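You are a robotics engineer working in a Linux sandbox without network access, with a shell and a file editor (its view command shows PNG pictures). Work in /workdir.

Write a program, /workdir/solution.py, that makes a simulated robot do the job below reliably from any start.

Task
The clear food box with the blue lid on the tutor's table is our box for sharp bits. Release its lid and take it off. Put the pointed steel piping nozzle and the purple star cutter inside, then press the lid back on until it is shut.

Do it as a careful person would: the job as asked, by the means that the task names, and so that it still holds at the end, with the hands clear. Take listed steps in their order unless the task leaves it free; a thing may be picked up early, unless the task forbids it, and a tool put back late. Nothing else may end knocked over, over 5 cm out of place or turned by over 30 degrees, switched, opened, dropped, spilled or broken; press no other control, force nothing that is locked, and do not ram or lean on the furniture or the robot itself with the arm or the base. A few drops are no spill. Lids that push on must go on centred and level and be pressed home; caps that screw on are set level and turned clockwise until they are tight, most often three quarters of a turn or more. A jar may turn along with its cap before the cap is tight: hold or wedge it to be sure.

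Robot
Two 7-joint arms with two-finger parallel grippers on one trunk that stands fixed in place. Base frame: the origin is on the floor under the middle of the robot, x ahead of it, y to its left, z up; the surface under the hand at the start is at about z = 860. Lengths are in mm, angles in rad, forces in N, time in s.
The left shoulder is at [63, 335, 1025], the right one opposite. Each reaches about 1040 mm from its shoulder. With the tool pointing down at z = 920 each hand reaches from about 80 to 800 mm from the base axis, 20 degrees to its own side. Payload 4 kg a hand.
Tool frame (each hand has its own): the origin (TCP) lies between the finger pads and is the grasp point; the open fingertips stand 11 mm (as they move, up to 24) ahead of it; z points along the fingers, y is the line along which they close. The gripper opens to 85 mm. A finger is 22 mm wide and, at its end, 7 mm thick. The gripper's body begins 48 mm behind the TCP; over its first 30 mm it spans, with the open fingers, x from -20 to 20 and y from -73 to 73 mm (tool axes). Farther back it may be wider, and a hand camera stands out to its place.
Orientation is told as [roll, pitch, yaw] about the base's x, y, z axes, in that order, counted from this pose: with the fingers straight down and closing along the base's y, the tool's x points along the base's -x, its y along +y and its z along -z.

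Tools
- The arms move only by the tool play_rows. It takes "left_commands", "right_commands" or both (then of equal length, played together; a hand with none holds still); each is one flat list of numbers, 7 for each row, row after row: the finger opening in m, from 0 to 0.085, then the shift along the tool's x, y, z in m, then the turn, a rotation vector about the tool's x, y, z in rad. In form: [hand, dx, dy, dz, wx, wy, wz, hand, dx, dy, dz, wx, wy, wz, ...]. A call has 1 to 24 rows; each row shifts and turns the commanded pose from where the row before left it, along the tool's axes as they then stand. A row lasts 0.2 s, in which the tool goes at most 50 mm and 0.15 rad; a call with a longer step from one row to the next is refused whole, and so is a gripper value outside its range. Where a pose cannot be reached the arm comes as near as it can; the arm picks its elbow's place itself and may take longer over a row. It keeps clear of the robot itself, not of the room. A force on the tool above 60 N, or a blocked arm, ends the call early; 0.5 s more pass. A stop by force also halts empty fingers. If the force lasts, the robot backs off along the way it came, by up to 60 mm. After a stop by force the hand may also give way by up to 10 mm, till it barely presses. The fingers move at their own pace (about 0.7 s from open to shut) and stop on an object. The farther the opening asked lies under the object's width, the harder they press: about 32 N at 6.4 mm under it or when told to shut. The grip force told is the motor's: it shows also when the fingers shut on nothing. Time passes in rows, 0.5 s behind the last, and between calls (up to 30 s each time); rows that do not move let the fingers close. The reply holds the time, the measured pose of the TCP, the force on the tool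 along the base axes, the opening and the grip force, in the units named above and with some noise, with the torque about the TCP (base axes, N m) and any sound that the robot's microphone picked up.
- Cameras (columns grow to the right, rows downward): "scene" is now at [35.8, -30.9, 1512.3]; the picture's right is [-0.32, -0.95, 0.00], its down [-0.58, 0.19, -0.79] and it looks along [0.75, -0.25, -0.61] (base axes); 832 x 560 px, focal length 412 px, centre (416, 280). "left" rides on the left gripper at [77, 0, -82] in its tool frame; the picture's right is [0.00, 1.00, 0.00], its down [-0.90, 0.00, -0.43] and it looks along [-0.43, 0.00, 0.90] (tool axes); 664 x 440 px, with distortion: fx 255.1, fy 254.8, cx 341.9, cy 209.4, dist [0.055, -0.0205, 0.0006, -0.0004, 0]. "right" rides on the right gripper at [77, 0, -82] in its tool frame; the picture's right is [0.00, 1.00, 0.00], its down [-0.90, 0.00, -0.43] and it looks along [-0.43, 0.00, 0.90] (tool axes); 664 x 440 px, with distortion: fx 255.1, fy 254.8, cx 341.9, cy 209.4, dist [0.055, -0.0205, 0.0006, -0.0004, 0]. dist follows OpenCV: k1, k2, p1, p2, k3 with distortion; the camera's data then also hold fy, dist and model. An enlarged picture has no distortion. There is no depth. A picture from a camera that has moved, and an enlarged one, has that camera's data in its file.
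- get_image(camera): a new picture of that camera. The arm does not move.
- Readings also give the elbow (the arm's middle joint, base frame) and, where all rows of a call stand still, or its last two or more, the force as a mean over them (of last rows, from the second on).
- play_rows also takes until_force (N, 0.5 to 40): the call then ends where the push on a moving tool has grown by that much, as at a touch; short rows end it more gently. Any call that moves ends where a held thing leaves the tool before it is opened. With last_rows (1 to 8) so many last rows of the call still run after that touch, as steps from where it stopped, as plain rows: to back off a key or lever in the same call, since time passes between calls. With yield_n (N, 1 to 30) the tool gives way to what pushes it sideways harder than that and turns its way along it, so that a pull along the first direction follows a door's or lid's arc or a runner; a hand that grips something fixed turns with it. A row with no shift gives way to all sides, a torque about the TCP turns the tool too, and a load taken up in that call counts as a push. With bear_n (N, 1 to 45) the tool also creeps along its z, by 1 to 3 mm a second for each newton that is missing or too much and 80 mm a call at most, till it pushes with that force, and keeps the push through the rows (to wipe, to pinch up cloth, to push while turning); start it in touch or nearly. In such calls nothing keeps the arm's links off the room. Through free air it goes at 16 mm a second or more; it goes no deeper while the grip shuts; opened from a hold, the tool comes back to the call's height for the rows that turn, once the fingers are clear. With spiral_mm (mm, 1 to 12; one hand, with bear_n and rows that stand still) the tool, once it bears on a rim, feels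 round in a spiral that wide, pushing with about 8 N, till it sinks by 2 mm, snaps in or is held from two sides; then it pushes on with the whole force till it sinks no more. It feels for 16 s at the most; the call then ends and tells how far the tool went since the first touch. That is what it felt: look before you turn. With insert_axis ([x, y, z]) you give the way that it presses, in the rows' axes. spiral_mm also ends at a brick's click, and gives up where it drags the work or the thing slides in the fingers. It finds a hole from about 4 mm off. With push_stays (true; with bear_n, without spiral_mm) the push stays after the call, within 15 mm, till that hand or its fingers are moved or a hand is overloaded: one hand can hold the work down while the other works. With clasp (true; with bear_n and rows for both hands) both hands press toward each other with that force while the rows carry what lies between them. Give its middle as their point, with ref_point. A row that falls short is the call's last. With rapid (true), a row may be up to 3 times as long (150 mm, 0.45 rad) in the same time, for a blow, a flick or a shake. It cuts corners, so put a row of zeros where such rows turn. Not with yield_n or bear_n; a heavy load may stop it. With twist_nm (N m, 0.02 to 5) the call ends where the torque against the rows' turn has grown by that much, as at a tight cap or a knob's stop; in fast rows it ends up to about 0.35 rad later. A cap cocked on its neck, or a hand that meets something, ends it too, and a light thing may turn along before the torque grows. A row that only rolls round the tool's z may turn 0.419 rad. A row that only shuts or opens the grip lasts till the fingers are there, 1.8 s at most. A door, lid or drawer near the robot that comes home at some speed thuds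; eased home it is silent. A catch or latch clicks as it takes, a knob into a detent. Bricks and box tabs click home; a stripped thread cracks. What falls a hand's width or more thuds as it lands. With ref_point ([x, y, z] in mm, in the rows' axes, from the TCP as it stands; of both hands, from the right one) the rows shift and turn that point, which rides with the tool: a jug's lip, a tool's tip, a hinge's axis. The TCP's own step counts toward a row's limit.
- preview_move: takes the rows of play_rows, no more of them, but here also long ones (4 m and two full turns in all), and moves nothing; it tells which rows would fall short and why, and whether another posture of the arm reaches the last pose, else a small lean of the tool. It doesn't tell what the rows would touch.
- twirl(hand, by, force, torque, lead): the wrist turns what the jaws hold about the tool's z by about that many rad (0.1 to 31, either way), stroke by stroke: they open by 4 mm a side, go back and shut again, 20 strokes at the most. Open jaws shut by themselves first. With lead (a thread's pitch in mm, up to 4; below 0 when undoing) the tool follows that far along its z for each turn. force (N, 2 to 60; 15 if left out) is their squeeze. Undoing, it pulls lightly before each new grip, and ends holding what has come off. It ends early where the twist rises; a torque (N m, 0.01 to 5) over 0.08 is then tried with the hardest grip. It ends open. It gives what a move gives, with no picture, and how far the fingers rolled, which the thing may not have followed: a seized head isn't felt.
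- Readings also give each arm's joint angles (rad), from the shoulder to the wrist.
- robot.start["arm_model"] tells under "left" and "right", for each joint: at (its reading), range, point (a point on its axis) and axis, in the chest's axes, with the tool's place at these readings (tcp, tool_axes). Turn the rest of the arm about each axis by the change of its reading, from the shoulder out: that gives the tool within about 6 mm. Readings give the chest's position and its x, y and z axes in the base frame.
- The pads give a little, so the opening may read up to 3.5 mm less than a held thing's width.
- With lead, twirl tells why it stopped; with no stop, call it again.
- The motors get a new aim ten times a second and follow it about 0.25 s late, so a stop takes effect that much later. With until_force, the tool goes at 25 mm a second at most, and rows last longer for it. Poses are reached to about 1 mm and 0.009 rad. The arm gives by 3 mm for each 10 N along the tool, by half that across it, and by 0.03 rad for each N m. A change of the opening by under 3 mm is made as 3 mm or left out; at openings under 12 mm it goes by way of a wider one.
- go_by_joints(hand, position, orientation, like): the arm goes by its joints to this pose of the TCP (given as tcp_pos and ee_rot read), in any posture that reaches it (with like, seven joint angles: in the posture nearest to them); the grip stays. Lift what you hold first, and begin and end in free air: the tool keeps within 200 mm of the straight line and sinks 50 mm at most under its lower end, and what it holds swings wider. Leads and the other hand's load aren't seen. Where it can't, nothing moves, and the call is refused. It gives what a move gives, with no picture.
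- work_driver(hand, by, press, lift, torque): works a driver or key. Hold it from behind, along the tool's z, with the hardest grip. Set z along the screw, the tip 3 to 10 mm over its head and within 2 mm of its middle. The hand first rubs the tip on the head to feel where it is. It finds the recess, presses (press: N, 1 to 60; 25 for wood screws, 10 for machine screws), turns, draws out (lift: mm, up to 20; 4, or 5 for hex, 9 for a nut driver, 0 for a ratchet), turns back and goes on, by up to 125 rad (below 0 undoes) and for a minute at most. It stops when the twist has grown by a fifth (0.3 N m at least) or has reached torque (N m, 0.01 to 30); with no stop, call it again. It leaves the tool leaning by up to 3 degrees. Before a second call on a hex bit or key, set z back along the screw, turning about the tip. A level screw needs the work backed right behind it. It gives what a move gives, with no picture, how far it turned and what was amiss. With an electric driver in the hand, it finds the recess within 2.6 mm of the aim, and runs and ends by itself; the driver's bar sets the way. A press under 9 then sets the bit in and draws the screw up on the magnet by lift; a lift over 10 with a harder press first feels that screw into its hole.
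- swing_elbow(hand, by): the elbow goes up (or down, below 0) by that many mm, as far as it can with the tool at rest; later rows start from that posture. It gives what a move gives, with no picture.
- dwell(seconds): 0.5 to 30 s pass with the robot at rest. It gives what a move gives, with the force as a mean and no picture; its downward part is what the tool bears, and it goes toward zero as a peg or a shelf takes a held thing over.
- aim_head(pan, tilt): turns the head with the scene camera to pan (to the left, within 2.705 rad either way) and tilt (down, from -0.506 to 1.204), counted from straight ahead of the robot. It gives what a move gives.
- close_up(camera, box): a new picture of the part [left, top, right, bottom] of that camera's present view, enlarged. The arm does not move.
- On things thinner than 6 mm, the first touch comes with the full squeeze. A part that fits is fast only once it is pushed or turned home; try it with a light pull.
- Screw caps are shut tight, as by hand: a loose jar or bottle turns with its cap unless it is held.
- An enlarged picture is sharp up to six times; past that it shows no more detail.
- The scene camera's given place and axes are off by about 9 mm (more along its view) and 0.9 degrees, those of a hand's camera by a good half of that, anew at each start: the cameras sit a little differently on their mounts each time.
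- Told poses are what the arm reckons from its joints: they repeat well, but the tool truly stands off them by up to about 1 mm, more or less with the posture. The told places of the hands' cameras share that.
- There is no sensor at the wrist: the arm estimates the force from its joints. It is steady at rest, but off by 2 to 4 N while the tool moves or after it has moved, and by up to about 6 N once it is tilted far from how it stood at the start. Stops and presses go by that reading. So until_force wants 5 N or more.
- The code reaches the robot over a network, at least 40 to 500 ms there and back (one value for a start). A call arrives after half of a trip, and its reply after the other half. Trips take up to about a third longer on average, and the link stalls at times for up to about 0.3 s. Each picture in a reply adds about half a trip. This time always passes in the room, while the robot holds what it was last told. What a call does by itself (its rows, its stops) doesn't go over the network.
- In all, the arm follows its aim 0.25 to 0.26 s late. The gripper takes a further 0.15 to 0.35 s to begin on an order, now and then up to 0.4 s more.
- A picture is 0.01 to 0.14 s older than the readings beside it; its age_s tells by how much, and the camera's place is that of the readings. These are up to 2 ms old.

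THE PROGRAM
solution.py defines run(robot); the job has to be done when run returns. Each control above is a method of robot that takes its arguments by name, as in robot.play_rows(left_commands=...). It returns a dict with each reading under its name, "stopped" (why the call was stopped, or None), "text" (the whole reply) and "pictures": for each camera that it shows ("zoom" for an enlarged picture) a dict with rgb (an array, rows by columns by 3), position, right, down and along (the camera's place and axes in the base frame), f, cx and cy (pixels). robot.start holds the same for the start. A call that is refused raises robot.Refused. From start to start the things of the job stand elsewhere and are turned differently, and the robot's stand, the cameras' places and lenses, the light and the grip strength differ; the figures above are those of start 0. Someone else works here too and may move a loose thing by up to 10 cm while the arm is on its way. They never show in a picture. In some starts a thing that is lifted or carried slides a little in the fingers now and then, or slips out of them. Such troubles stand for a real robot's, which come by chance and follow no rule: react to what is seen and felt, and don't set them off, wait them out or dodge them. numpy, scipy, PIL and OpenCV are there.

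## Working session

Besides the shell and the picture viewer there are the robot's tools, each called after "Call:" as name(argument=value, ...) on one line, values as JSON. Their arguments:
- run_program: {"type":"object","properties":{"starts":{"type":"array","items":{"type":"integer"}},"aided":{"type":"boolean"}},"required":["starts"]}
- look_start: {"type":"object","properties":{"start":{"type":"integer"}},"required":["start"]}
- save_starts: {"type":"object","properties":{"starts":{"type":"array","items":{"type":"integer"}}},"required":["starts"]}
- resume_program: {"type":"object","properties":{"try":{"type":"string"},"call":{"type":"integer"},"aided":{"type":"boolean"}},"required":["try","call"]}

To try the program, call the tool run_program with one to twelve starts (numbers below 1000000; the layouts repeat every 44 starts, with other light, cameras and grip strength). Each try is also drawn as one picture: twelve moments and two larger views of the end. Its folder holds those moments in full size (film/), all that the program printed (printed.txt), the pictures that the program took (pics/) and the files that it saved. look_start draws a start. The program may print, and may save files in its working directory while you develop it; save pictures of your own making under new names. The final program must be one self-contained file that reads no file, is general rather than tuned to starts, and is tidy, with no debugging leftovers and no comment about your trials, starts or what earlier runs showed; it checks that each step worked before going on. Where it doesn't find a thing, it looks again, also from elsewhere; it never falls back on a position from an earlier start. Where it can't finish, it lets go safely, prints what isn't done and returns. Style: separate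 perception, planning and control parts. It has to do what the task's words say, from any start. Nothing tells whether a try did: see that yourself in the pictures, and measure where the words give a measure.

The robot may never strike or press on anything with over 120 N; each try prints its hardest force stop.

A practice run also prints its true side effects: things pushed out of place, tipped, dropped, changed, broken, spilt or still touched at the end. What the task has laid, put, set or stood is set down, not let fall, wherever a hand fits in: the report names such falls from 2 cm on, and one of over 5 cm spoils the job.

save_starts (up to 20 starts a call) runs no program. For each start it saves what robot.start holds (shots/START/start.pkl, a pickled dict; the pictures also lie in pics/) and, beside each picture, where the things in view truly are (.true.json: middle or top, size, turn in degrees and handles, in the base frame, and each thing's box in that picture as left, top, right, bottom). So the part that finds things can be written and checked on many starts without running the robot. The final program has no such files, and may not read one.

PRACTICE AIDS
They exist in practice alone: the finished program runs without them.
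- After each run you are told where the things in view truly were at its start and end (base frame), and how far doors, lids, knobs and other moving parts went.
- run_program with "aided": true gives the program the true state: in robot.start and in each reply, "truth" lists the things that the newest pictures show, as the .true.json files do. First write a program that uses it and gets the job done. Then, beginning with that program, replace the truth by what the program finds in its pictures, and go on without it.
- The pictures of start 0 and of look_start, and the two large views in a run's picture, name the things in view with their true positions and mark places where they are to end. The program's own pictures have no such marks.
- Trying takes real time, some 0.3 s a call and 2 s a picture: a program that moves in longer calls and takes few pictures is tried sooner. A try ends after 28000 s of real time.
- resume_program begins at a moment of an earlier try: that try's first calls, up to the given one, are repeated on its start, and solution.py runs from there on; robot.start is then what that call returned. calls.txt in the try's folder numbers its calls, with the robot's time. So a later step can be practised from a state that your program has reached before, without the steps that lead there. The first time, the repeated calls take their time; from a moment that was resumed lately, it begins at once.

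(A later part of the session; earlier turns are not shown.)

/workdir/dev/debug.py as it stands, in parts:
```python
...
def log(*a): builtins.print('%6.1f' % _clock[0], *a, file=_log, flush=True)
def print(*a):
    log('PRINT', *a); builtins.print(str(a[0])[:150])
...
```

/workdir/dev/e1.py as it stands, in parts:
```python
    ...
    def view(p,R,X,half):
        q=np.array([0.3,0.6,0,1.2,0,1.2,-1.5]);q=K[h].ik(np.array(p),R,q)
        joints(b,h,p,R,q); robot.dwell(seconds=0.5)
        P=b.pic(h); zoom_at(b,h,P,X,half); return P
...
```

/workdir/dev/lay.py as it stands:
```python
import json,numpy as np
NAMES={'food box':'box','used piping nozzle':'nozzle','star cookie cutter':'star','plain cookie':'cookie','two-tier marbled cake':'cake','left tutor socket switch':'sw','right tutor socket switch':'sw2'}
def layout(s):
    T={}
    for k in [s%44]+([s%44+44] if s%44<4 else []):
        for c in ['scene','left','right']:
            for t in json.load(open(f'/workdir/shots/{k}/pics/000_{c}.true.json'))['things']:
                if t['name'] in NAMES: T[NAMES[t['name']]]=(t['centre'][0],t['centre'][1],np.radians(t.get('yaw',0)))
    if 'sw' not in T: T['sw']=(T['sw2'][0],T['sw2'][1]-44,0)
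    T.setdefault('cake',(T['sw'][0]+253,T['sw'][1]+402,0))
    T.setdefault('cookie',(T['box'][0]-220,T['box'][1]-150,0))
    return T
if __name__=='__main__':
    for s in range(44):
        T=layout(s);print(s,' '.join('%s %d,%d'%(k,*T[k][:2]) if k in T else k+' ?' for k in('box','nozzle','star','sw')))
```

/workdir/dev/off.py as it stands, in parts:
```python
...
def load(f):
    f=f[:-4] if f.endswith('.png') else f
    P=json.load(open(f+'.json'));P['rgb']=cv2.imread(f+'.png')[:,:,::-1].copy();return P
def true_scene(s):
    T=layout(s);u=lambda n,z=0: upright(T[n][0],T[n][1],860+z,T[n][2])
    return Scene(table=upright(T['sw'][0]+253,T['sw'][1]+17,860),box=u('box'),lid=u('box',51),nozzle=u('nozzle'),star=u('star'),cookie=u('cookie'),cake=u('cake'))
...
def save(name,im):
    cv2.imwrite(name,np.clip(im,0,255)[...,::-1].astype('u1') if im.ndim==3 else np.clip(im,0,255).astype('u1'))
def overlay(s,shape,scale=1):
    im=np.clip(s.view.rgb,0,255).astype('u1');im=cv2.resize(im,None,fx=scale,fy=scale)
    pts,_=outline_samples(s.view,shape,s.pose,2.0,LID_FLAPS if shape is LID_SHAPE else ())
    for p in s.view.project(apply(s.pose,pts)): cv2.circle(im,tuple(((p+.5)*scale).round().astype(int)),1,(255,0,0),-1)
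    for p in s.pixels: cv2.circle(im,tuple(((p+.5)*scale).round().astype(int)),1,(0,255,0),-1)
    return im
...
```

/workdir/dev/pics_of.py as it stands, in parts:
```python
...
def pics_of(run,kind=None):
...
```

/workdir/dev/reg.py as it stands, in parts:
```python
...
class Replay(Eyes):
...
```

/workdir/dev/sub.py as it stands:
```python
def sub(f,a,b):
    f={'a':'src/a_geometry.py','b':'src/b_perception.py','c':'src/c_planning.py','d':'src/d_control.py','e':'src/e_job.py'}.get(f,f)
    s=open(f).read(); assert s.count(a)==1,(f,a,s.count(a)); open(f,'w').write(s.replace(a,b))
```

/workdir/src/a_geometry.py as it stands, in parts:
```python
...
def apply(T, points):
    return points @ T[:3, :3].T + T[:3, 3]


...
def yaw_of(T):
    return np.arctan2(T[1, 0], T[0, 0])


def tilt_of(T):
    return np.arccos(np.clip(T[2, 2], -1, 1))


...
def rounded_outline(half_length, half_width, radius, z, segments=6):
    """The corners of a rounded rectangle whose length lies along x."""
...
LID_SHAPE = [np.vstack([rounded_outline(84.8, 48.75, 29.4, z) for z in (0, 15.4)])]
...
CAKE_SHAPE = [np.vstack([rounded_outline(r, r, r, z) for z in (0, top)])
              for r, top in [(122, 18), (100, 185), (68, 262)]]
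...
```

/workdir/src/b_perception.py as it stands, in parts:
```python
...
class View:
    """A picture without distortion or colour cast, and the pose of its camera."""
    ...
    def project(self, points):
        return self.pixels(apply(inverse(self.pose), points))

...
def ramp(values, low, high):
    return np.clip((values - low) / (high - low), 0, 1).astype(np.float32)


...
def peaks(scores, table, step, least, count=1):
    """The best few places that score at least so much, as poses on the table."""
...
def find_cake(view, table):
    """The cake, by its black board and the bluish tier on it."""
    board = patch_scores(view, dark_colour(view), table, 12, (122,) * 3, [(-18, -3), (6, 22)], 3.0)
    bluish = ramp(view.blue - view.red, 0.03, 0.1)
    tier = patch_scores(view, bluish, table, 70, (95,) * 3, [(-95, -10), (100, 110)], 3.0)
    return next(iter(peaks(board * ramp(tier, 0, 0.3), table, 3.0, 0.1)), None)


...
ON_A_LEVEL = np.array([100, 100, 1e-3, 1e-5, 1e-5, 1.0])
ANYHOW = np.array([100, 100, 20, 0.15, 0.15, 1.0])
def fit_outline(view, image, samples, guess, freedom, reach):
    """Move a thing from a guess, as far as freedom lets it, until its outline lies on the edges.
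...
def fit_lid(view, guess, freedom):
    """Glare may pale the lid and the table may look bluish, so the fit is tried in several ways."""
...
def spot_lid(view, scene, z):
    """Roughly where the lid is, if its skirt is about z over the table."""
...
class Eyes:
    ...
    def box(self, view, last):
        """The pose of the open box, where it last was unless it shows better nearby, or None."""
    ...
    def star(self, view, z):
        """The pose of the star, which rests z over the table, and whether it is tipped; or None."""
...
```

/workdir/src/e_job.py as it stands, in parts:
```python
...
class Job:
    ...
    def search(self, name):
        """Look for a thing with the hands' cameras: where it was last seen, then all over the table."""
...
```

View /workdir/runs/037_start36/film.png

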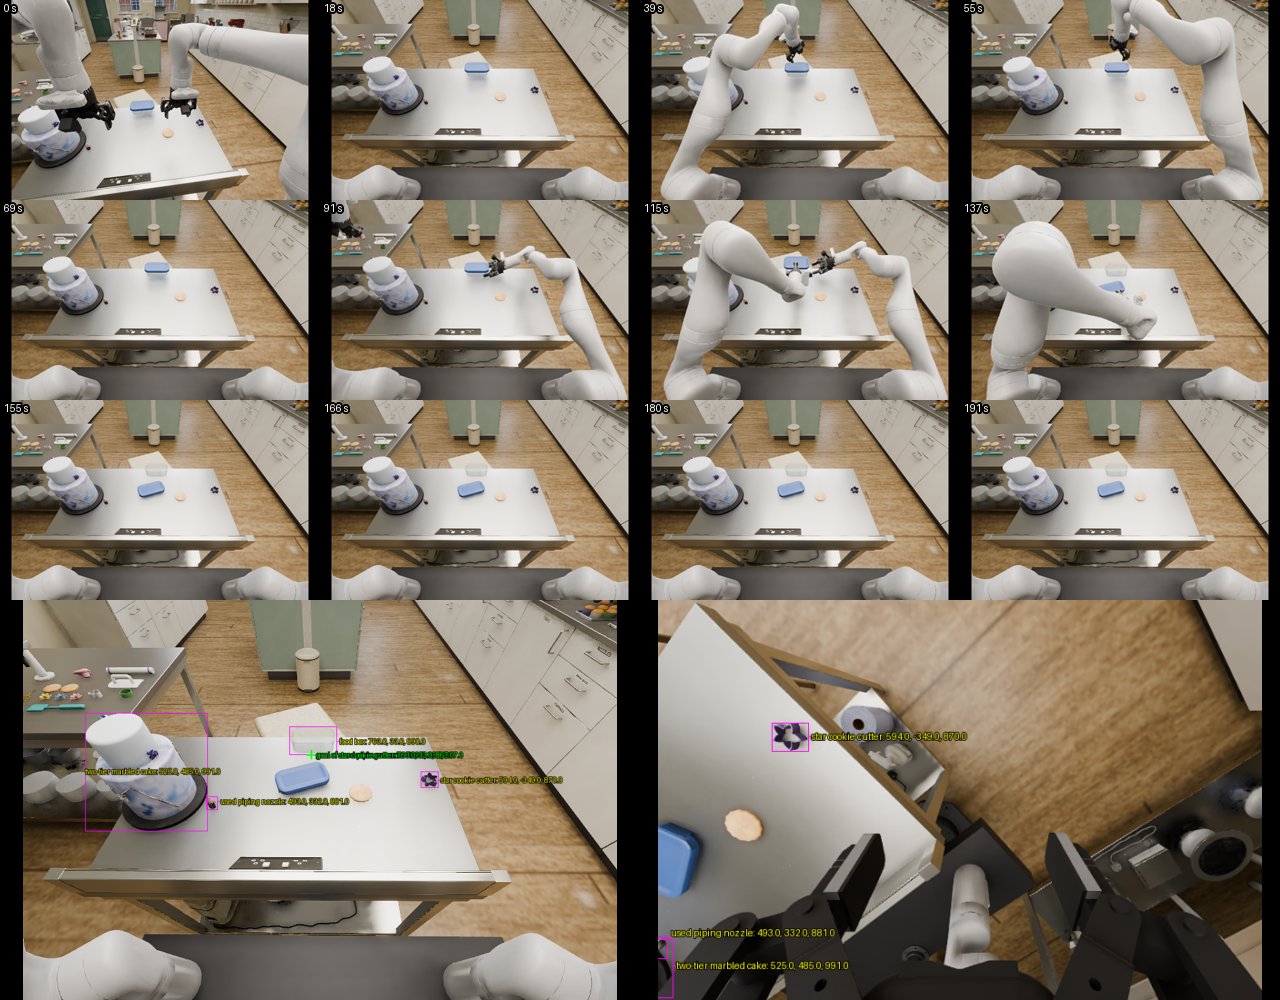

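```bash
cd /workdir; cat > /tmp/cake.py <<'EOF'
from off import *
import pickle
for d in sorted(glob.glob('/workdir/runs/03[457]_start*')):
    try: m = pickle.load(open(d+'/meta.pkl','rb'))
    except Exception: continue
    s = int(d.split('start')[1]); T = true_scene(s%44)
    cakes = list(dict.fromkeys(tuple((x['scene']['cake'][:2,3]-T.cake[:2,3]).round().astype(int).tolist()) for x in m if x['scene']['cake'] is not None))
    tables = list(dict.fromkeys(tuple((x['scene']['table'][:2,3]-T.table[:2,3]).round().astype(int).tolist()) for x in m))
    print(s, cakes[1:5], '   table', tables[-1])
EOF
./py /tmp/cake.py; cat dev/pics_of.py; cat dev/reg.py | head -60
```

```text
14 [(-18, -4)]    table (15, -15)
15 [(-8, -3)]    table (10, -5)
16 [(-9, -8)]    table (0, 5)
19 [(-9, -1)]    table (9, 0)
20 [(-10, -7)]    table (5, 0)
21 [(-17, -5)]    table (4, -1)
22 [(-11, -11)]    table (4, -1)
23 [(-13, -4)]    table (-1, 0)
24 [(-9, -13)]    table (4, 0)
25 [(-16, -2)]    table (5, 5)
26 [(-13, -7)]    table (0, 0)
27 [(-11, 2)]    table (10, 0)
28 [(-10, -5)]    table (5, 5)
29 [(-11, -10)]    table (10, 0)
30 [(-4, -10)]    table (5, 0)
31 [(-12, -8)]    table (3, -1)
32 [(-9, -5), (-9, -2)]    table (5, 5)
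30 [(-4, -10)]    table (5, 0)
33 [(-19, -6)]    table (5, 0)
34 [(-16, -13)]    table (2, 0)
35 [(-13, -1)]    table (5, 5)
36 [(-11, -4)]    table (1, 0)
37 [(-12, -4)]    table (0, 0)
38 [(-13, -8)]    table (-1, -1)
39 [(-14, 3)]    table (10, 0)
40 [(-6, -4)]    table (6, 6)
41 [(-15, -10)]    table (3, 0)
42 [(-10, -7)]    table (5, 0)
43 [(-13, -9)]    table (5, -5)
"""pics_of(run, kind): (meta, wide picture file, [zoom files after it])"""
import glob,json,pickle,numpy as np
def pics_of(run,kind=None):
    fs=sorted(glob.glob(run+'/pics/*.json'),key=lambda f:int(f.split('/')[-1].split('_')[0])); fs=[f for f in fs if '.true' not in f]
    J=[json.load(open(f)) for f in fs]; k=0; last=None; calls=open(run+'/calls.txt').read()
    M=pickle.load(open(run+'/meta.pkl','rb'))
    if M and 'key' in M[0]:
        import cv2,os
        if not os.path.exists(run+'/keys.pkl'): pickle.dump({int(cv2.imread(f[:-5]+'.png').astype(np.int64).sum()):f[:-5]+'.png' for f in fs},open(run+'/keys.pkl','wb'))
        K=pickle.load(open(run+'/keys.pkl','rb'))
    for m in M:
        if 'key' in m:
            if kind in (None,m['kind']) and m['key'] in K: yield m,K[m['key']],[K[z] for z in m['zoom_keys'] if z in K]
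            continue
        for i in range(k,len(fs)):
            if m['camera'] in fs[i].split('/')[-1] and np.abs(np.array(J[i]['position'])-m['told'][:3,3]).max()<0.02 and np.abs(np.array(J[i]['along'])-m['told'][:3,2]).max()<1e-3:
                k=i;break
        else: continue
        z=[]
        for f in fs[k+1:]:
            if 'zoom' not in f: break
            z.append(f[:-5]+'.png')
        if kind in (None,m['kind']): yield m,fs[k][:-5]+'.png',z
"""reg.py kind out.pkl [glob...]: replay the recorded looks with the present perception"""
from off import *
from pics_of import *
import multiprocessing as mp
class Replay(Eyes):
    def __init__(s,m,zooms):
        s.scene=Scene(**m['scene']); s.mounts={m['camera']:m['mount']}; s.zooms=[View(m['camera'],load(z),m['mount'],s.scene.table) for z in zooms]
    def enlarge(s,view,T,half_sizes):
        px=view.project(apply(T,cuboid(*[(-h,h) for h in half_sizes]))); low,high=px.min(0),px.max(0)
        half=view.size*np.clip(((high-low)/view.size).max()/2,1/12,1/2)
        if half[0]>0.4*view.size[0]: return view
        mag=view.size[0]/2/half[0]
        ok=[z for z in s.zooms if z.shows(T[:3,3]) and np.abs(z.project(T[:3,3])/z.size-0.5).max()<0.42 and 0.6<z.f/view.f/mag<1.6]
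        return min(ok,key=lambda z:abs(np.log(z.f/view.f/mag))+np.abs(z.project(T[:3,3])/z.size-0.5).max(),default=view)
def one(job):
    run,m,w,z=job; e=Replay(m,z); v=View(m['camera'],load(w),m['mount'],e.scene.table); k=m['kind']
    name={'icing':'nozzle'}.get(k,k); tr=m['truth'].get(name); out=dict(run=run,t=round(m['t']),cam=m['camera'],w=w,z=z,truth=tr,err=None,cal=not np.allclose(m['mount'],np.eye(4)))
    args=m['args']
    if k=='lid' and (m['camera']=='scene' or not out['cal']): args=(args[0],ANYHOW)
    r=getattr(e,k)(v,*args)
    tol=10 if k=='lid' and m['camera']=='scene' else 1.5
    if r is None or tr is None or abs(tr[3]-m['t'])>tol: out['found']=r is not None; out['truth']=tr if tr and abs(tr[3]-m['t'])<=tol else None; return out
    out['found']=True; c=np.array(tr[0])
    if k=='lid':
        T=r.pose; out['support']=r.support; out['raw']=(r.pose[2,3],np.degrees(tilt_of(r.pose)))
        if tr[2]<1 and min(abs(c[2]-919),abs(c[2]-878))<1.1: T=on_level(r,round(c[2]-868))
        p=apply(T,np.array([0,0,8.]))
    elif k=='box': p=r[:3,3]+[0,0,30]
    elif k=='star': p=r[0][:3,3]; p[2]=c[2]; out['tipped']=r[1]
    else: p=at_height(r[1],c[2]+3.5); p[2]=c[2]
    out['err']=p-c; return out
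if __name__=='__main__':
    cv2.setNumThreads(1)
    kind,dest=sys.argv[1:3]; runs=sorted(sum((glob.glob(g) for g in sys.argv[3:] or ['runs/03[1245]_*']),[]))
    jobs=[(r,m,w,z) for r in runs for m,w,z in pics_of(r,kind)]
    with mp.Pool(2) as P: R=P.map(one,jobs,8)
    pickle.dump(R,open(dest,'wb'))
    for cam in ('scene','hand'):
        S=[r for r in R if (r['cam']=='scene')==(cam=='scene') and r['cal'] and r['truth']]
        E=np.array([np.linalg.norm(r['err']) for r in S if r['err'] is not None])
        print(kind,cam,len(S),'missed',sum(not r['found'] for r in S),'err pct',np.percentile(E,[50,90,98,100]).round(1))
    print('uncal missed',sum(not r['found'] for r in R if not r['cal']),'of',sum(not r['cal'] for r in R))
```

```bash
cd /workdir; cat > /tmp/cake2.py <<'EOF'
from off import *
from pics_of import *
ims=[]
for run in ('037_start36','037_start33'):
    s=int(run.split('start')[1]); T=true_scene(s)
    m,w,z=[x for x in pics_of('runs/'+run,'star') if x[0]['camera']=='scene'][0]
    v=View('scene',load(w),m['mount'],m['scene']['table'])
    k=5
    c=v.project(T.cake[:3,3]+[0,0,90]); x0,y0=int(c[0]-70),int(c[1]-90)
    im=cv2.resize(v.rgb[y0:y0+190,x0:x0+150],None,fx=k,fy=k,interpolation=cv2.INTER_CUBIC)
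    im=np.clip(255*(np.clip(im,0,255)/255)**0.6,0,255).astype('u1')
    for r,zz,col in ((122,0,(255,0,0)),(122,18,(0,255,0)),(100,185,(255,255,0)),(68,262,(255,255,0))):
        for p in v.project(apply(T.cake,rounded_outline(r,r,r,zz,12))): cv2.circle(im,tuple(((p-[x0,y0]+.5)*k).round().astype(int)),2,col,-1)
    ims.append(im)
save('/tmp/o.png',np.hstack(ims))
EOF
./py /tmp/cake2.py; python - <<'EOF'
import json,glob
f=glob.glob('/workdir/shots/36/pics/*scene*.true.json')[0]
T=json.load(open(f))
for t in (T['things'] if isinstance(T,dict) else T):
    if 'cake' in t['name']: print(t)
EOF
```

```text
{'name': 'two-tier marbled cake', 'centre': [525.0, 485.0, 991.0], 'size': [244.0, 244.0, 262.0], 'yaw': 90.0, 'tilt': 0, 'foot_top_z': [860.0, 1122.0], 'box': [18, 295, 210, 472]}
```

View /tmp/o.png

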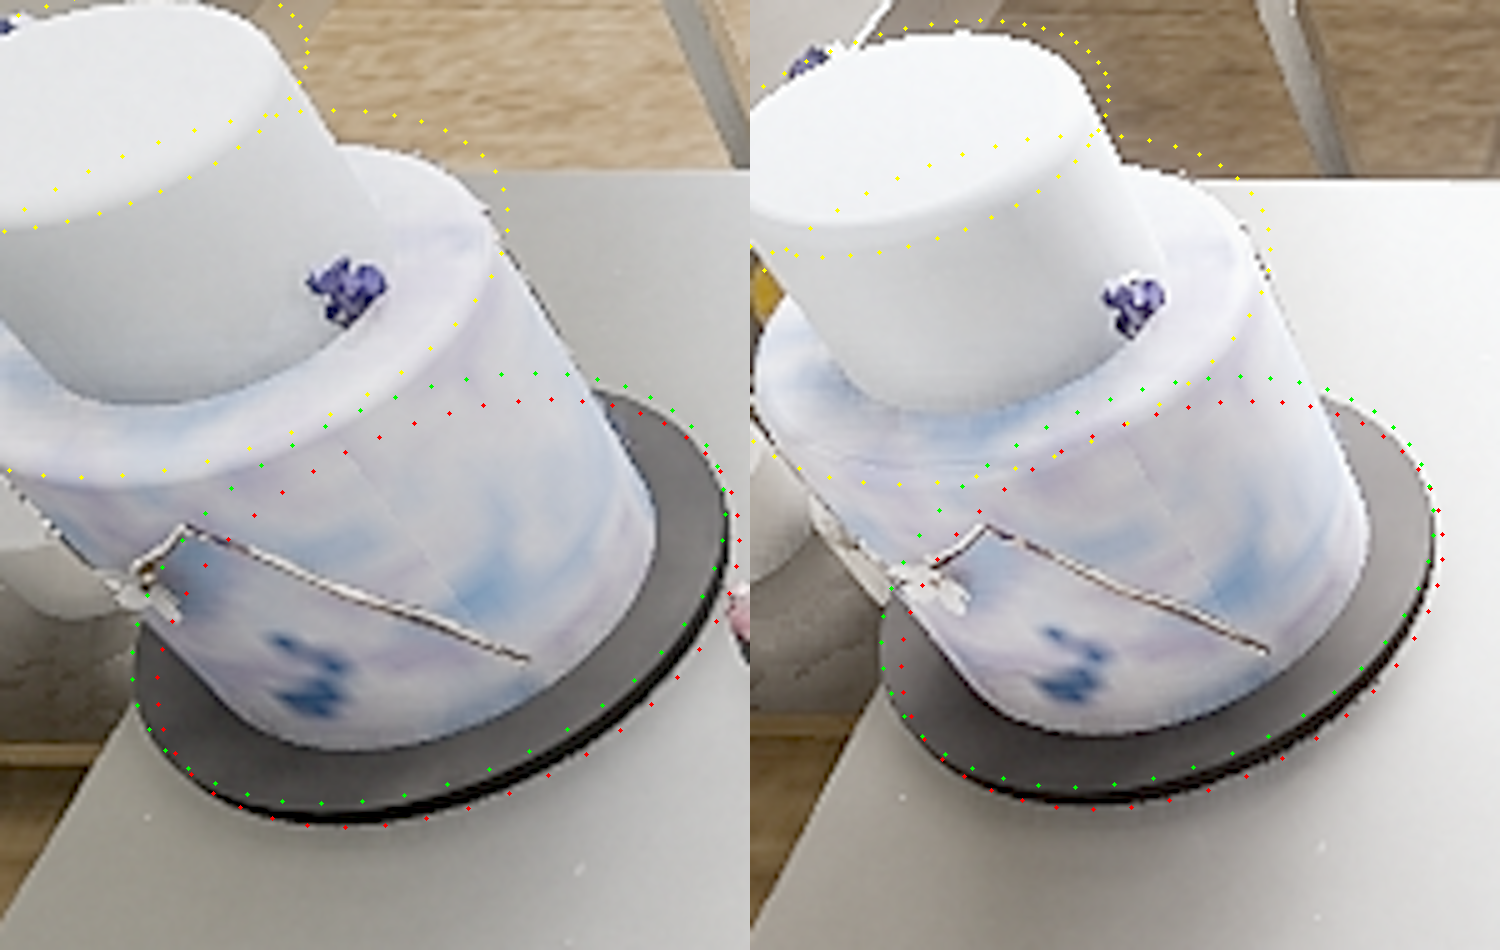

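```bash
cd /workdir; cat > /tmp/e2.py <<'EOF'
from sub import sub
sub('b', """    return next(iter(peaks(board * ramp(tier, 0, 0.3), table, 3.0, 0.1)), None)
""", """    samples = partial(outline_samples, view, CAKE_SHAPE[:1], covers=CAKE_SHAPE[1:])
    for rough in peaks(board * ramp(tier, 0, 0.3), table, 3.0, 0.1):
        return fit_outline(view, -view.rgb.mean(-1), samples, rough, ON_A_LEVEL, 20.0).pose
    return None
""")
sub('a', "[(122, 18), (100, 185), (68, 262)]", "[(122, 12), (100, 185), (68, 262)]")
EOF
./py /tmp/e2.py; cat > /tmp/cake3.py <<'EOF'
from off import *
from pics_of import *
for d in sorted(glob.glob('/workdir/runs/03[457]_start*')):
    s=int(d.split('start')[1]); T=true_scene(s%44)
    L=[x for x in pics_of(d,'lid') if x[0]['camera']=='scene']
    out=[]
    for m,w,z in (L[0],L[-1]):
        v=View('scene',load(w),m['mount'],m['scene']['table'])
        c=find_cake(v,m['scene']['table'])
        out.append(None if c is None else (c[:3,3]-T.cake[:3,3]).round(1).tolist())
    print(s,out)
EOF
./py /tmp/cake3.py
```

```text
14 [[7.2, 27.8, 0.0], [-6.6, 8.0, 0.0]]
15 [[-8.6, -7.1, -0.0], [-0.5, 6.8, 0.0]]
16 [[9.4, 2.9, -0.0], [3.1, 3.4, 0.0]]
19 [[-13.3, -22.5, -0.0], [0.3, 8.7, 0.0]]
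20 [[-18.9, -18.1, -0.0], [2.3, -0.2, -0.0]]
21 [[-8.5, 8.0, 0.0], [-3.7, 2.6, 0.0]]
22 [[-13.8, -11.7, -0.0], [-0.8, -1.8, 0.0]]
23 [[-11.2, 27.5, 0.0], [-3.6, 4.0, 0.0]]
24 [[-2.5, -24.1, -0.0], [2.8, -2.8, -0.0]]
25 [[-16.2, 19.9, -0.0], [-4.6, 5.8, 0.0]]
26 [[18.1, 7.4, -0.0], [-1.7, -0.9, -0.0]]
27 [[6.4, -12.2, -0.0], [-1.1, 12.2, 0.0]]
28 [[-3.3, 3.3, -0.0], [1.2, 3.4, 0.0]]
29 [[-5.9, -10.3, -0.0], [1.0, 2.3, 0.0]]
30 [[17.3, -3.2, -0.0], [5.7, -1.3, -0.0]]
31 [[-19.8, -10.6, -0.0], [-2.2, -0.2, -0.0]]
32 [[10.6, -1.1, -0.0], [2.1, 3.5, -0.0]]
30 [[17.4, -3.3, -0.0], [5.6, -1.5, -0.0]]
33 [[0.2, 9.6, 0.0], [0.1, 2.6, 0.0]]
34 [[-23.3, -2.1, -0.0], [-4.8, -4.2, -0.0]]
35 [[-5.7, 12.9, 0.0], [-2.5, 5.9, 0.0]]
36 [[29.3, 8.8, 0.0], [-0.3, 3.2, 0.0]]
37 [[-11.6, 8.1, -0.0], [-1.2, 3.9, 0.0]]
38 [[-4.6, -1.8, -0.0], [-3.7, -0.7, -0.0]]
39 [[6.3, 8.1, 0.0], [-0.9, 10.2, 0.0]]
40 [[8.1, 20.9, 0.0], [2.6, 4.3, 0.0]]
41 [[-20.3, 10.4, 0.0], [-2.5, 0.5, 0.0]]
42 [[-2.1, -7.9, -0.0], [-1.8, 0.9, -0.0]]
43 [[0.7, -6.1, -0.0], [-0.4, -2.8, -0.0]]
```

```bash
cd /workdir; ls dev /tmp/*.py | head -100; nproc; cat dev/lay.py; cat > /tmp/l.py <<'EOF'
from off import *
for s in range(44):
    T=true_scene(s); t=T.table[:2,3]
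    print(s,'table',t,'box',T.box[:2,3]-t,'nozzle',T.nozzle[:2,3]-t,'star',T.star[:2,3]-t,'cookie-box',T.cookie[:2,3]-T.box[:2,3], 'n-cake %.0f'%np.linalg.norm(T.nozzle[:2,3]-T.cake[:2,3]))
EOF
./py /tmp/l.py
```

```text
/tmp/att.py
/tmp/cake.py
/tmp/cake2.py
/tmp/cake3.py
/tmp/core.py
/tmp/e1.py
/tmp/e2.py
/tmp/ed.py
/tmp/exp.py
/tmp/mount.py
/tmp/peek.py
/tmp/t.py
/tmp/t1.py
/tmp/t2.py
/tmp/t3.py
/tmp/t36.py
/tmp/t4.py
/tmp/t5.py
/tmp/t6.py

dev:
base.py
debug.py
e1.py
e2.py
lay.py
list.py
meas.py
mont.py
off.py
pics_of.py
plansim.py
reg.py
regshow.py
sub.py
2
import json,numpy as np
NAMES={'food box':'box','used piping nozzle':'nozzle','star cookie cutter':'star','plain cookie':'cookie','two-tier marbled cake':'cake','left tutor socket switch':'sw','right tutor socket switch':'sw2'}
def layout(s):
    T={}
    for k in [s%44]+([s%44+44] if s%44<4 else []):
        for c in ['scene','left','right']:
            for t in json.load(open(f'/workdir/shots/{k}/pics/000_{c}.true.json'))['things']:
                if t['name'] in NAMES: T[NAMES[t['name']]]=(t['centre'][0],t['centre'][1],np.radians(t.get('yaw',0)))
    if 'sw' not in T: T['sw']=(T['sw2'][0],T['sw2'][1]-44,0)
    T.setdefault('cake',(T['sw'][0]+253,T['sw'][1]+402,0))
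    T.setdefault('cookie',(T['box'][0]-220,T['box'][1]-150,0))
    return T
if __name__=='__main__':
    for s in range(44):
        T=layout(s);print(s,' '.join('%s %d,%d'%(k,*T[k][:2]) if k in T else k+' ?' for k in('box','nozzle','star','sw')))
0 table [575.   0.] box [105. -15.] nozzle [ 19. 120.] star [ 123. -157.] cookie-box [-220. -150.] n-cake 266
1 table [575.  50.] box [105. -13.] nozzle [239. 102.] star [  24. -326.] cookie-box [-220. -150.] n-cake 370
2 table [575. 100.] box [105.   8.] nozzle [  5. 185.] star [  58. -385.] cookie-box [-220. -150.] n-cake 200
3 table [525. 100.] box [ 105. -252.] nozzle [140.  57.] star [ -98. -319.] cookie-box [-220. -150.] n-cake 357
4 table [525.   0.] box [ 105. -243.] nozzle [ 232. -215.] star [  12. -394.] cookie-box [-220. -150.] n-cake 643
5 table [575.  50.] box [136. -70.] nozzle [36.  4.] star [  79. -209.] cookie-box [-220. -150.] n-cake 383
6 table [525.  50.] box [105. -22.] nozzle [203. 154.] star [ -53. -423.] cookie-box [-220. -150.] n-cake 308
7 table [525. 100.] box [138. -70.] nozzle [-138.   68.] star [  29. -307.] cookie-box [-220. -150.] n-cake 346
8 table [575. 100.] box [105.  26.] nozzle [-26.   4.] star [  31. -207.] cookie-box [-220. -150.] n-cake 382
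9 table [525.  50.] box [140. -70.] nozzle [-81.  83.] star [ -5. -69.] cookie-box [-220. -150.] n-cake 313
10 table [525.  50.] box [105. -17.] nozzle [ 44. 125.] star [  66. -193.] cookie-box [-220. -150.] n-cake 264
11 table [575. 100.] box [105.  -9.] nozzle [170. 185.] star [ 199. -327.] cookie-box [-220. -150.] n-cake 262
12 table [525.  50.] box [ 105. -222.] nozzle [ 197. -159.] star [  -6. -285.] cookie-box [-220. -150.] n-cake 579
13 table [525.  50.] box [186. -70.] nozzle [ 24. 176.] star [ 138. -267.] cookie-box [-220. -150.] n-cake 210
14 table [575. 200.] box [ 105. -101.] nozzle [-32. -14.] star [-156. -413.] cookie-box [-220. -150.] n-cake 400
15 table [525.  50.] box [ 105. -165.] nozzle [227. 143.] star [   3. -467.] cookie-box [-220. -150.] n-cake 332
16 table [525.  50.] box [260. -70.] nozzle [34. 94.] star [ 164. -154.] cookie-box [-220. -150.] n-cake 293
17 table [525. 100.] box [258. -70.] nozzle [155. -29.] star [ 108. -437.] cookie-box [-220. -150.] n-cake 442
18 table [525.   0.] box [166. -70.] nozzle [118. 198.] star [ 221. -251.] cookie-box [-220. -150.] n-cake 221
19 table [575. 100.] box [ 105. -255.] nozzle [  32. -287.] star [ -34. -215.] cookie-box [-220. -150.] n-cake 673
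20 table [575.  50.] box [ 53. -70.] nozzle [-103.  -56.] star [ 131. -273.] cookie-box [-220. -150.] n-cake 453
21 table [525.  50.] box [ 105. -182.] nozzle [ -79. -144.] star [ 217. -389.] cookie-box [-220. -150.] n-cake 535
22 table [525. 100.] box [ 53. -70.] nozzle [145. 197.] star [-170. -386.] cookie-box [-220. -150.] n-cake 237
23 table [525.  50.] box [ 105. -242.] nozzle [105. 105.] star [  73. -476.] cookie-box [-220. -150.] n-cake 299
24 table [525. 150.] box [137. -70.] nozzle [-39.  74.] star [ 209. -385.] cookie-box [-220. -150.] n-cake 313
25 table [525.  50.] box [ 105. -178.] nozzle [50. 48.] star [  -6. -282.] cookie-box [-220. -150.] n-cake 341
26 table [525.  50.] box [ 65. -70.] nozzle [-25. 126.] star [  37. -377.] cookie-box [-220. -150.] n-cake 260
27 table [575.  50.] box [ 105. -212.] nozzle [121. -70.] star [  -3. -237.] cookie-box [-220. -150.] n-cake 471
28 table [525.  50.] box [ 105. -228.] nozzle [-46. 118.] star [ 211. -350.] cookie-box [-220. -150.] n-cake 271
29 table [525. 150.] box [ 105. -129.] nozzle [261. 157.] star [   0. -401.] cookie-box [-220. -150.] n-cake 347
30 table [525.  50.] box [ 71. -70.] nozzle [-122.  201.] star [   6. -470.] cookie-box [-220. -150.] n-cake 221
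31 table [525. 100.] box [ 105. -239.] nozzle [-117.   62.] star [ -87. -471.] cookie-box [-220. -150.] n-cake 344
32 table [575.  50.] box [105. -23.] nozzle [-21. -44.] star [  83. -360.] cookie-box [-220. -150.] n-cake 430
33 table [525.   0.] box [ 105. -222.] nozzle [-27. -17.] star [ 208. -474.] cookie-box [-220. -150.] n-cake 403
34 table [575. 100.] box [ 70. -70.] nozzle [-129.   23.] star [ -38. -381.] cookie-box [-220. -150.] n-cake 384
35 table [525.   0.] box [ 105. -267.] nozzle [-58. -25.] star [ 143. -420.] cookie-box [-220. -150.] n-cake 414
36 table [525. 100.] box [237. -70.] nozzle [-32. 232.] star [  69. -449.] cookie-box [-220. -150.] n-cake 156
37 table [525.  50.] box [105. -24.] nozzle [253.  32.] star [ 261. -181.] cookie-box [-220. -150.] n-cake 434
38 table [525.  50.] box [138. -70.] nozzle [-56. 109.] star [ 142. -397.] cookie-box [-220. -150.] n-cake 282
39 table [525.   0.] box [ 105. -165.] nozzle [164. -51.] star [ -61. -431.] cookie-box [-220. -150.] n-cake 466
40 table [525.  50.] box [ 105. -130.] nozzle [-51. 102.] star [ 163. -341.] cookie-box [-220. -150.] n-cake 288
41 table [575. 100.] box [105. -12.] nozzle [15. 10.] star [ 269. -210.] cookie-box [-220. -150.] n-cake 375
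42 table [525.  50.] box [192. -70.] nozzle [-71. 104.] star [  76. -235.] cookie-box [-220. -150.] n-cake 290
43 table [575.   0.] box [243. -70.] nozzle [215.  92.] star [ 246. -268.] cookie-box [-220. -150.] n-cake 363
```

```bash
cd /workdir; cat dev/plansim.py; cat > /tmp/jumps.py <<'EOF'
import glob,re,numpy as np
for d in sorted(glob.glob('/workdir/runs/03[1-7]_start*')):
    last={}; busy=None
    try: L=open(d+'/log.txt').read().split('\n')
    except Exception: continue
    played=False
    for l in L:
        if 'gap' in l and re.search(r'gap (\d+\.\d)',l):
            pass
        m=re.search(r'=  (\w+) \w+ .*truth \(\[(\S+), (\S+), (\S+)\], (\S+), (\S+), (\d+)\)',l)
        if '>> set_down' in l or '>> lay_lid' in l or '>> hook' in l or 'lost' in l: last={k:v for k,v in last.items() if k=='box'}
        if m:
            n=m[1]; p=np.array([float(m[i]) for i in (2,3,4,5)])
            if n in last and np.linalg.norm((p-last[n])[:2])>22: print(d[-11:],l[:7],n,last[n],'->',p,'d=%.0f'%np.linalg.norm((p-last[n])[:2]))
            last[n]=p
EOF
python /tmp/jumps.py
```

```text
exec(open('/workdir/dev/off.py').read())
def desc(p):
    if p is None: return 'NONE'
    T=p.poses[min(2,len(p.poses)-1)];return '%s c%.1f dip%.2f'%(p.hand[0].upper(),p.cost,np.arcsin(-T[2,2]))
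def sim(s):
    st=pickle.load(open(f'/workdir/shots/{s}/start.pkl','rb'));S=true_scene(s)
    Q={h:STOWED.copy() for h in HANDS};P=Planner(st,lambda h:Q[h]);out=[];t0=time.time()
    def go(p,sc,oa=None,k=-1):
        if p is None: return
        w=P.way(p.hand,p.postures[0],85,sc,oa)
        if w is None or len(w)>1: out.append('<way %s>'%(w and len(w)))
        Q[p.hand]=p.postures[k]
    def stow(h,sc):
        w=P.way(h,STOWED,85,sc)
        if w is None or len(w)>1: out.append('<stow %s>'%(w and len(w)))
        Q[h]=STOWED.copy()
    for h in HANDS:
        p=P.views(S,S.lid[:3,3]+[0,0,10],130,(-1.1,0,1.1),(h,));out.append('v '+desc(p));go(p,S);stow(h,S)
    pair=P.opening(S)
    if pair is None:
        for names in (['nozzle'],['star'],['nozzle','star']):
            pair=P.opening(replace(S,**{n:None for n in names}))
            if pair: break
        else: return out+['NO OPEN']
        free=np.vstack([swept(p.poses[None],hand_balls(85))[0][0] for p in pair])
        for n in names:
            p=P.transfer(S,n,*spots_on_table(S,n,np.radians(np.arange(0,360,45)),free));out.append('ASIDE '+n+' '+desc(p))
            if p is None: return out
            go(p,S);setattr(S,n,p.spot);stow(p.hand,S)
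        pair=P.opening(S)
        if pair is None: return out+['NO OPEN2']
    hold,pinch=pair;out.append('hold '+desc(hold)+' %.2f'%(yaw_of(hold.spot)-np.pi/2));out.append('pinch '+desc(pinch)+' q7=%.1f'%pinch.postures[2,6])
    go(hold,S,k=0);S.box=hold.spot;S.lid=raised(S.box,51);go(pinch,S,P.arm_balls(hold.hand,hold.postures[-1]));stow(hold.hand,S)
    S.lid=raised(S.lid,35);side=turn() if pinch.choice<2 else turn(z=np.pi);S.lid=S.lid@side
    p=P.transfer(S,'lid',*spots_on_table(S,'lid',yaw_of(S.lid)+np.arange(-3,4)*0.35),hands=(pinch.hand,),held=side@pinch.grip)
    out.append('park '+desc(p))
    if p is None: return out
    out.append(str((p.spot-S.box)[:2,3].round()));S.lid=p.spot;Q[p.hand]=STOWED.copy()
    for n in ('nozzle','star','lid'):
        p=P.transfer(S,n,*spots_in_box(S,n),to_box=True);out.append(n[:3]+' '+desc(p)+(str((inverse(S.box)@p.spot)[:2,3].round()) if p else ''))
        if p is None: continue
        go(p,S);setattr(S,n,p.spot)
        if n!='lid':
            out.append('w%.0f'%clearances([obstacles(S)['walls']],*swept(p.poses[None,5:6],hand_balls(grips_for(n,S).release)))[0,0])
            stow(p.hand,S)
    p=P.press(S);out.append('press '+desc(p));out.append('%.0fs'%(time.time()-t0));return out
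if __name__=='__main__':
    for s in (map(int,sys.argv[1:]) if sys.argv[1:] else range(44)): print(s,' '.join(sim(s)),flush=True)
/031_start5  214.8  star [ 654. -159.  870.  129.] -> [622. -82. 870. 129.] d=83
/031_start9  175.0  nozzle [444. 133. 881. -32.] -> [543. 128. 881. -34.] d=99
032_start11  213.1  nozzle [ 745.  285.  881. -177.] -> [656. 258. 881. 164.] d=93
032_start14  225.8  lid [674. 101. 928.  91.] -> [705. 102. 926.  91.] d=31
032_start14  265.2  lid [705. 102. 926.  91.] -> [730. 101. 924.  91.] d=25
032_start14  304.8  lid [730. 101. 924.  91.] -> [787.  98. 903.  92.] d=57
032_start15  235.2  star [ 528. -417.  870.  120.] -> [ 605. -385.  870.  125.] d=83
032_start17  160.0  nozzle [680.  71. 881.  89.] -> [624.  47. 881.  86.] d=61
032_start17  165.3  nozzle [624.  47. 881.  86.] -> [600.  36. 881.  87.] d=26
032_start18  209.5  nozzle [ 643.  198.  881. -157.] -> [ 585.  241.  881. -159.] d=72
034_start15  236.2  star [ 528. -417.  870.  120.] -> [ 582. -395.  870.  117.] d=58
034_start19  210.1  box [ 682. -152.  890.   90.] -> [ 752. -112.  890.   90.] d=81
034_start21  172.5  nozzle [446. -94. 881. -98.] -> [ 442. -192.  881.  -96.] d=98
035_start24  174.8  nozzle [ 486.  224.  881. -143.] -> [ 548.  238.  881. -141.] d=64
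035_start26  189.7  nozzle [ 500.  176.  881. -174.] -> [ 561.  155.  881. -175.] d=65
035_start29  280.2  star [ 525. -251.  870.   48.] -> [ 577. -246.  870.   48.] d=52
035_start30  221.4  star [ 531. -420.  870.   87.] -> [ 626. -388.  870.   88.] d=100
035_start32   86.1  nozzle [ 554.    6.  881. -135.] -> [ 509.  -31.  881. -134.] d=58
037_start33  176.7  nozzle [498. -17. 881.  -6.] -> [556. -29. 881.   3.] d=59
037_start35  174.2  nozzle [467. -25. 881. 169.] -> [545. -74. 881. 169.] d=92
037_start37  199.0  nozzle [ 778.   82.  881. -145.] -> [ 725.   58.  881. -141.] d=58
037_start38  190.4  nozzle [469. 159. 881. 126.] -> [447. 205. 881. 120.] d=51
037_start39  266.7  star [ 464. -431.  870.  -97.] -> [ 531. -394.  870. -100.] d=77
037_start42  205.3  nozzle [ 454.  154.  881. -158.] -> [ 380.   99.  881. -159.] d=92
```

```bash
cd /workdir; cat > /tmp/t.py <<'EOF'
from off import *
from pics_of import *
from reg import Replay
L=[x for x in pics_of('runs/037_start34','lid') if 413<x[0]['t']<415]
m,w,z=L[0]; e=Replay(m,z); v=View(m['camera'],load(w),m['mount'],e.scene.table)
f=lambda T:(T[:3,3].round(1),np.degrees([yaw_of(T),tilt_of(T)]).round(1))
ims=[]
for g in (e.scene.lid,spot_lid(v,e.scene,m['args'][0])):
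    s=fit_lid(v,g,ANYHOW); print(f(g),f(s.pose),s.support); ims.append(overlay(s,LID_SHAPE,1))
print(m['truth']['lid'],len(z))
save('/tmp/o.png',np.hstack(ims))
EOF
./py /tmp/t.py
```

```text
(array([662.8,  53.6, 920.8]), array([-82.7,   4.4])) (array([662.7,  53.5, 921.2]), array([-82.4,   4.2])) 0.6260869565217392
(array([733.9,  62.7, 910. ]), array([103.,   0.])) (array([779.8,  54.1, 892.5]), array([106.8,  20.9])) 0.873015873015873
([662.0, 56.0, 928.0], 97.0, 176, 414) 1
```

View /tmp/o.png

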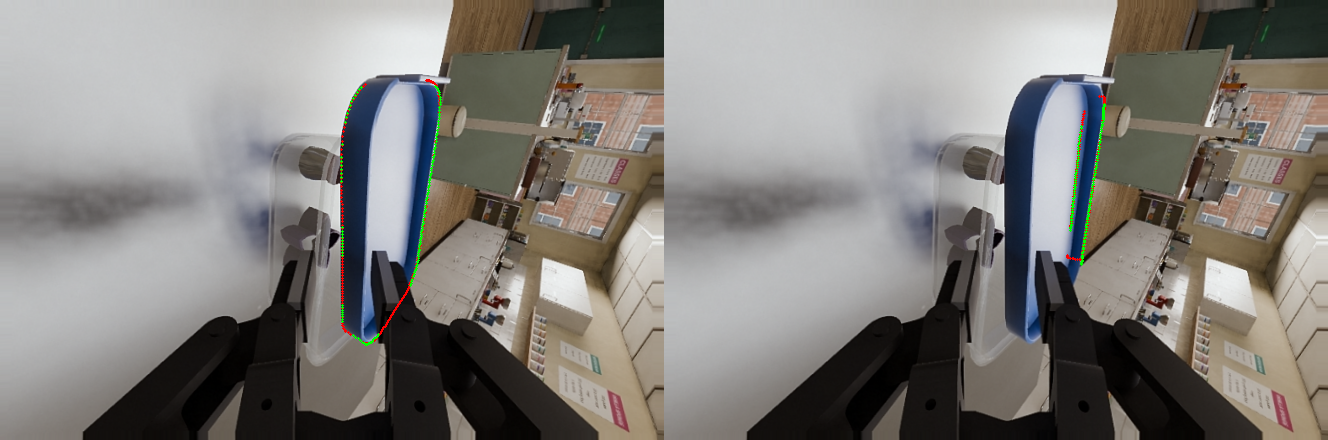

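```bash
cd /workdir; cat > /tmp/pin.py <<'EOF'
import glob,re,numpy as np
E={'open':[], 'take':[]}
for d in sorted(glob.glob('/workdir/runs/03[1-7]_start*')):
    try: L=open(d+'/log.txt').read().split('\n')
    except Exception: continue
    mode=None; est=None
    for l in L:
        if '>> open_box' in l: mode='open'
        elif '>> take_lid' in l: mode='take'
        elif '>> ' in l: mode=None
        m=re.search(r'=  lid (left|right) \((\S+) (\S+) (\S+) y(\S+) .*truth \(\[(\S+), (\S+), (\S+)\], (\S+), (\S+), (\d+)\)',l)
        if m: est=np.array([float(m[i]) for i in (2,3)]),np.array([float(m[i]) for i in (6,7)]),float(m[8])
        g=re.search(r'play (\w) 1  \[(\S+), (\S+), (\S+)\].*gap (\S+)',l)
        if g and mode and est and float(g[5])<24 and est[2] in (919,878):
            u=est[1]-[float(g[2]),float(g[3])]; dist=np.linalg.norm(u); u/=dist
            E[mode].append(((est[0]-est[1])@u,dist,float(g[5]),d[-11:])); est=None
for k,v in E.items():
    print(k,len(v),np.sort([x[0] for x in v]).round(1)); print(np.sort([x[1] for x in v]).round(1)); print([x for x in v if x[2]<19])
EOF
python /tmp/pin.py
```

```text
open 40 [-3.4 -1.2 -0.6 -0.5 -0.5 -0.5 -0.4 -0.3 -0.3 -0.3 -0.1  0.1  0.1  0.1
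  0.1  0.2  0.2  0.2  0.3  0.4  0.4  0.5  0.6  0.7  0.7  0.8  0.9  0.9
  1.   1.2  1.4  1.4  1.5  1.5  1.6  1.7  2.1  2.1  2.1  2.4]
[55.5 56.  56.5 56.7 56.7 56.8 56.9 57.  57.1 57.1 57.1 57.2 57.3 57.3
 57.4 57.5 57.5 57.6 57.7 57.7 57.7 57.8 57.9 57.9 58.1 58.1 58.2 58.2
 58.4 58.4 58.5 58.5 58.7 58.7 58.8 58.8 59.  59.2 60.3 64.3]
[(np.float64(-3.3674663359031274), np.float64(64.26196386666068), 0.0, '037_start43')]
take 37 [-1.6 -1.5 -1.4 -1.3 -1.3 -1.1 -1.1 -1.  -1.  -1.  -0.9 -0.8 -0.8 -0.7
 -0.7 -0.6 -0.5 -0.5 -0.4 -0.4 -0.4 -0.3 -0.3  0.1  0.2  0.5  0.5  0.6
  0.6  0.6  1.   1.1  1.2  1.3  1.3  1.4  1.5]
[50.2 50.8 51.2 51.3 51.3 51.4 51.6 51.7 51.8 52.1 52.2 52.2 52.3 52.3
 52.3 52.6 52.6 52.7 52.8 52.8 53.  53.  53.  53.1 53.1 53.3 53.5 53.6
 53.6 53.6 53.7 53.7 53.7 53.7 53.9 54.  54.3]
[]
```

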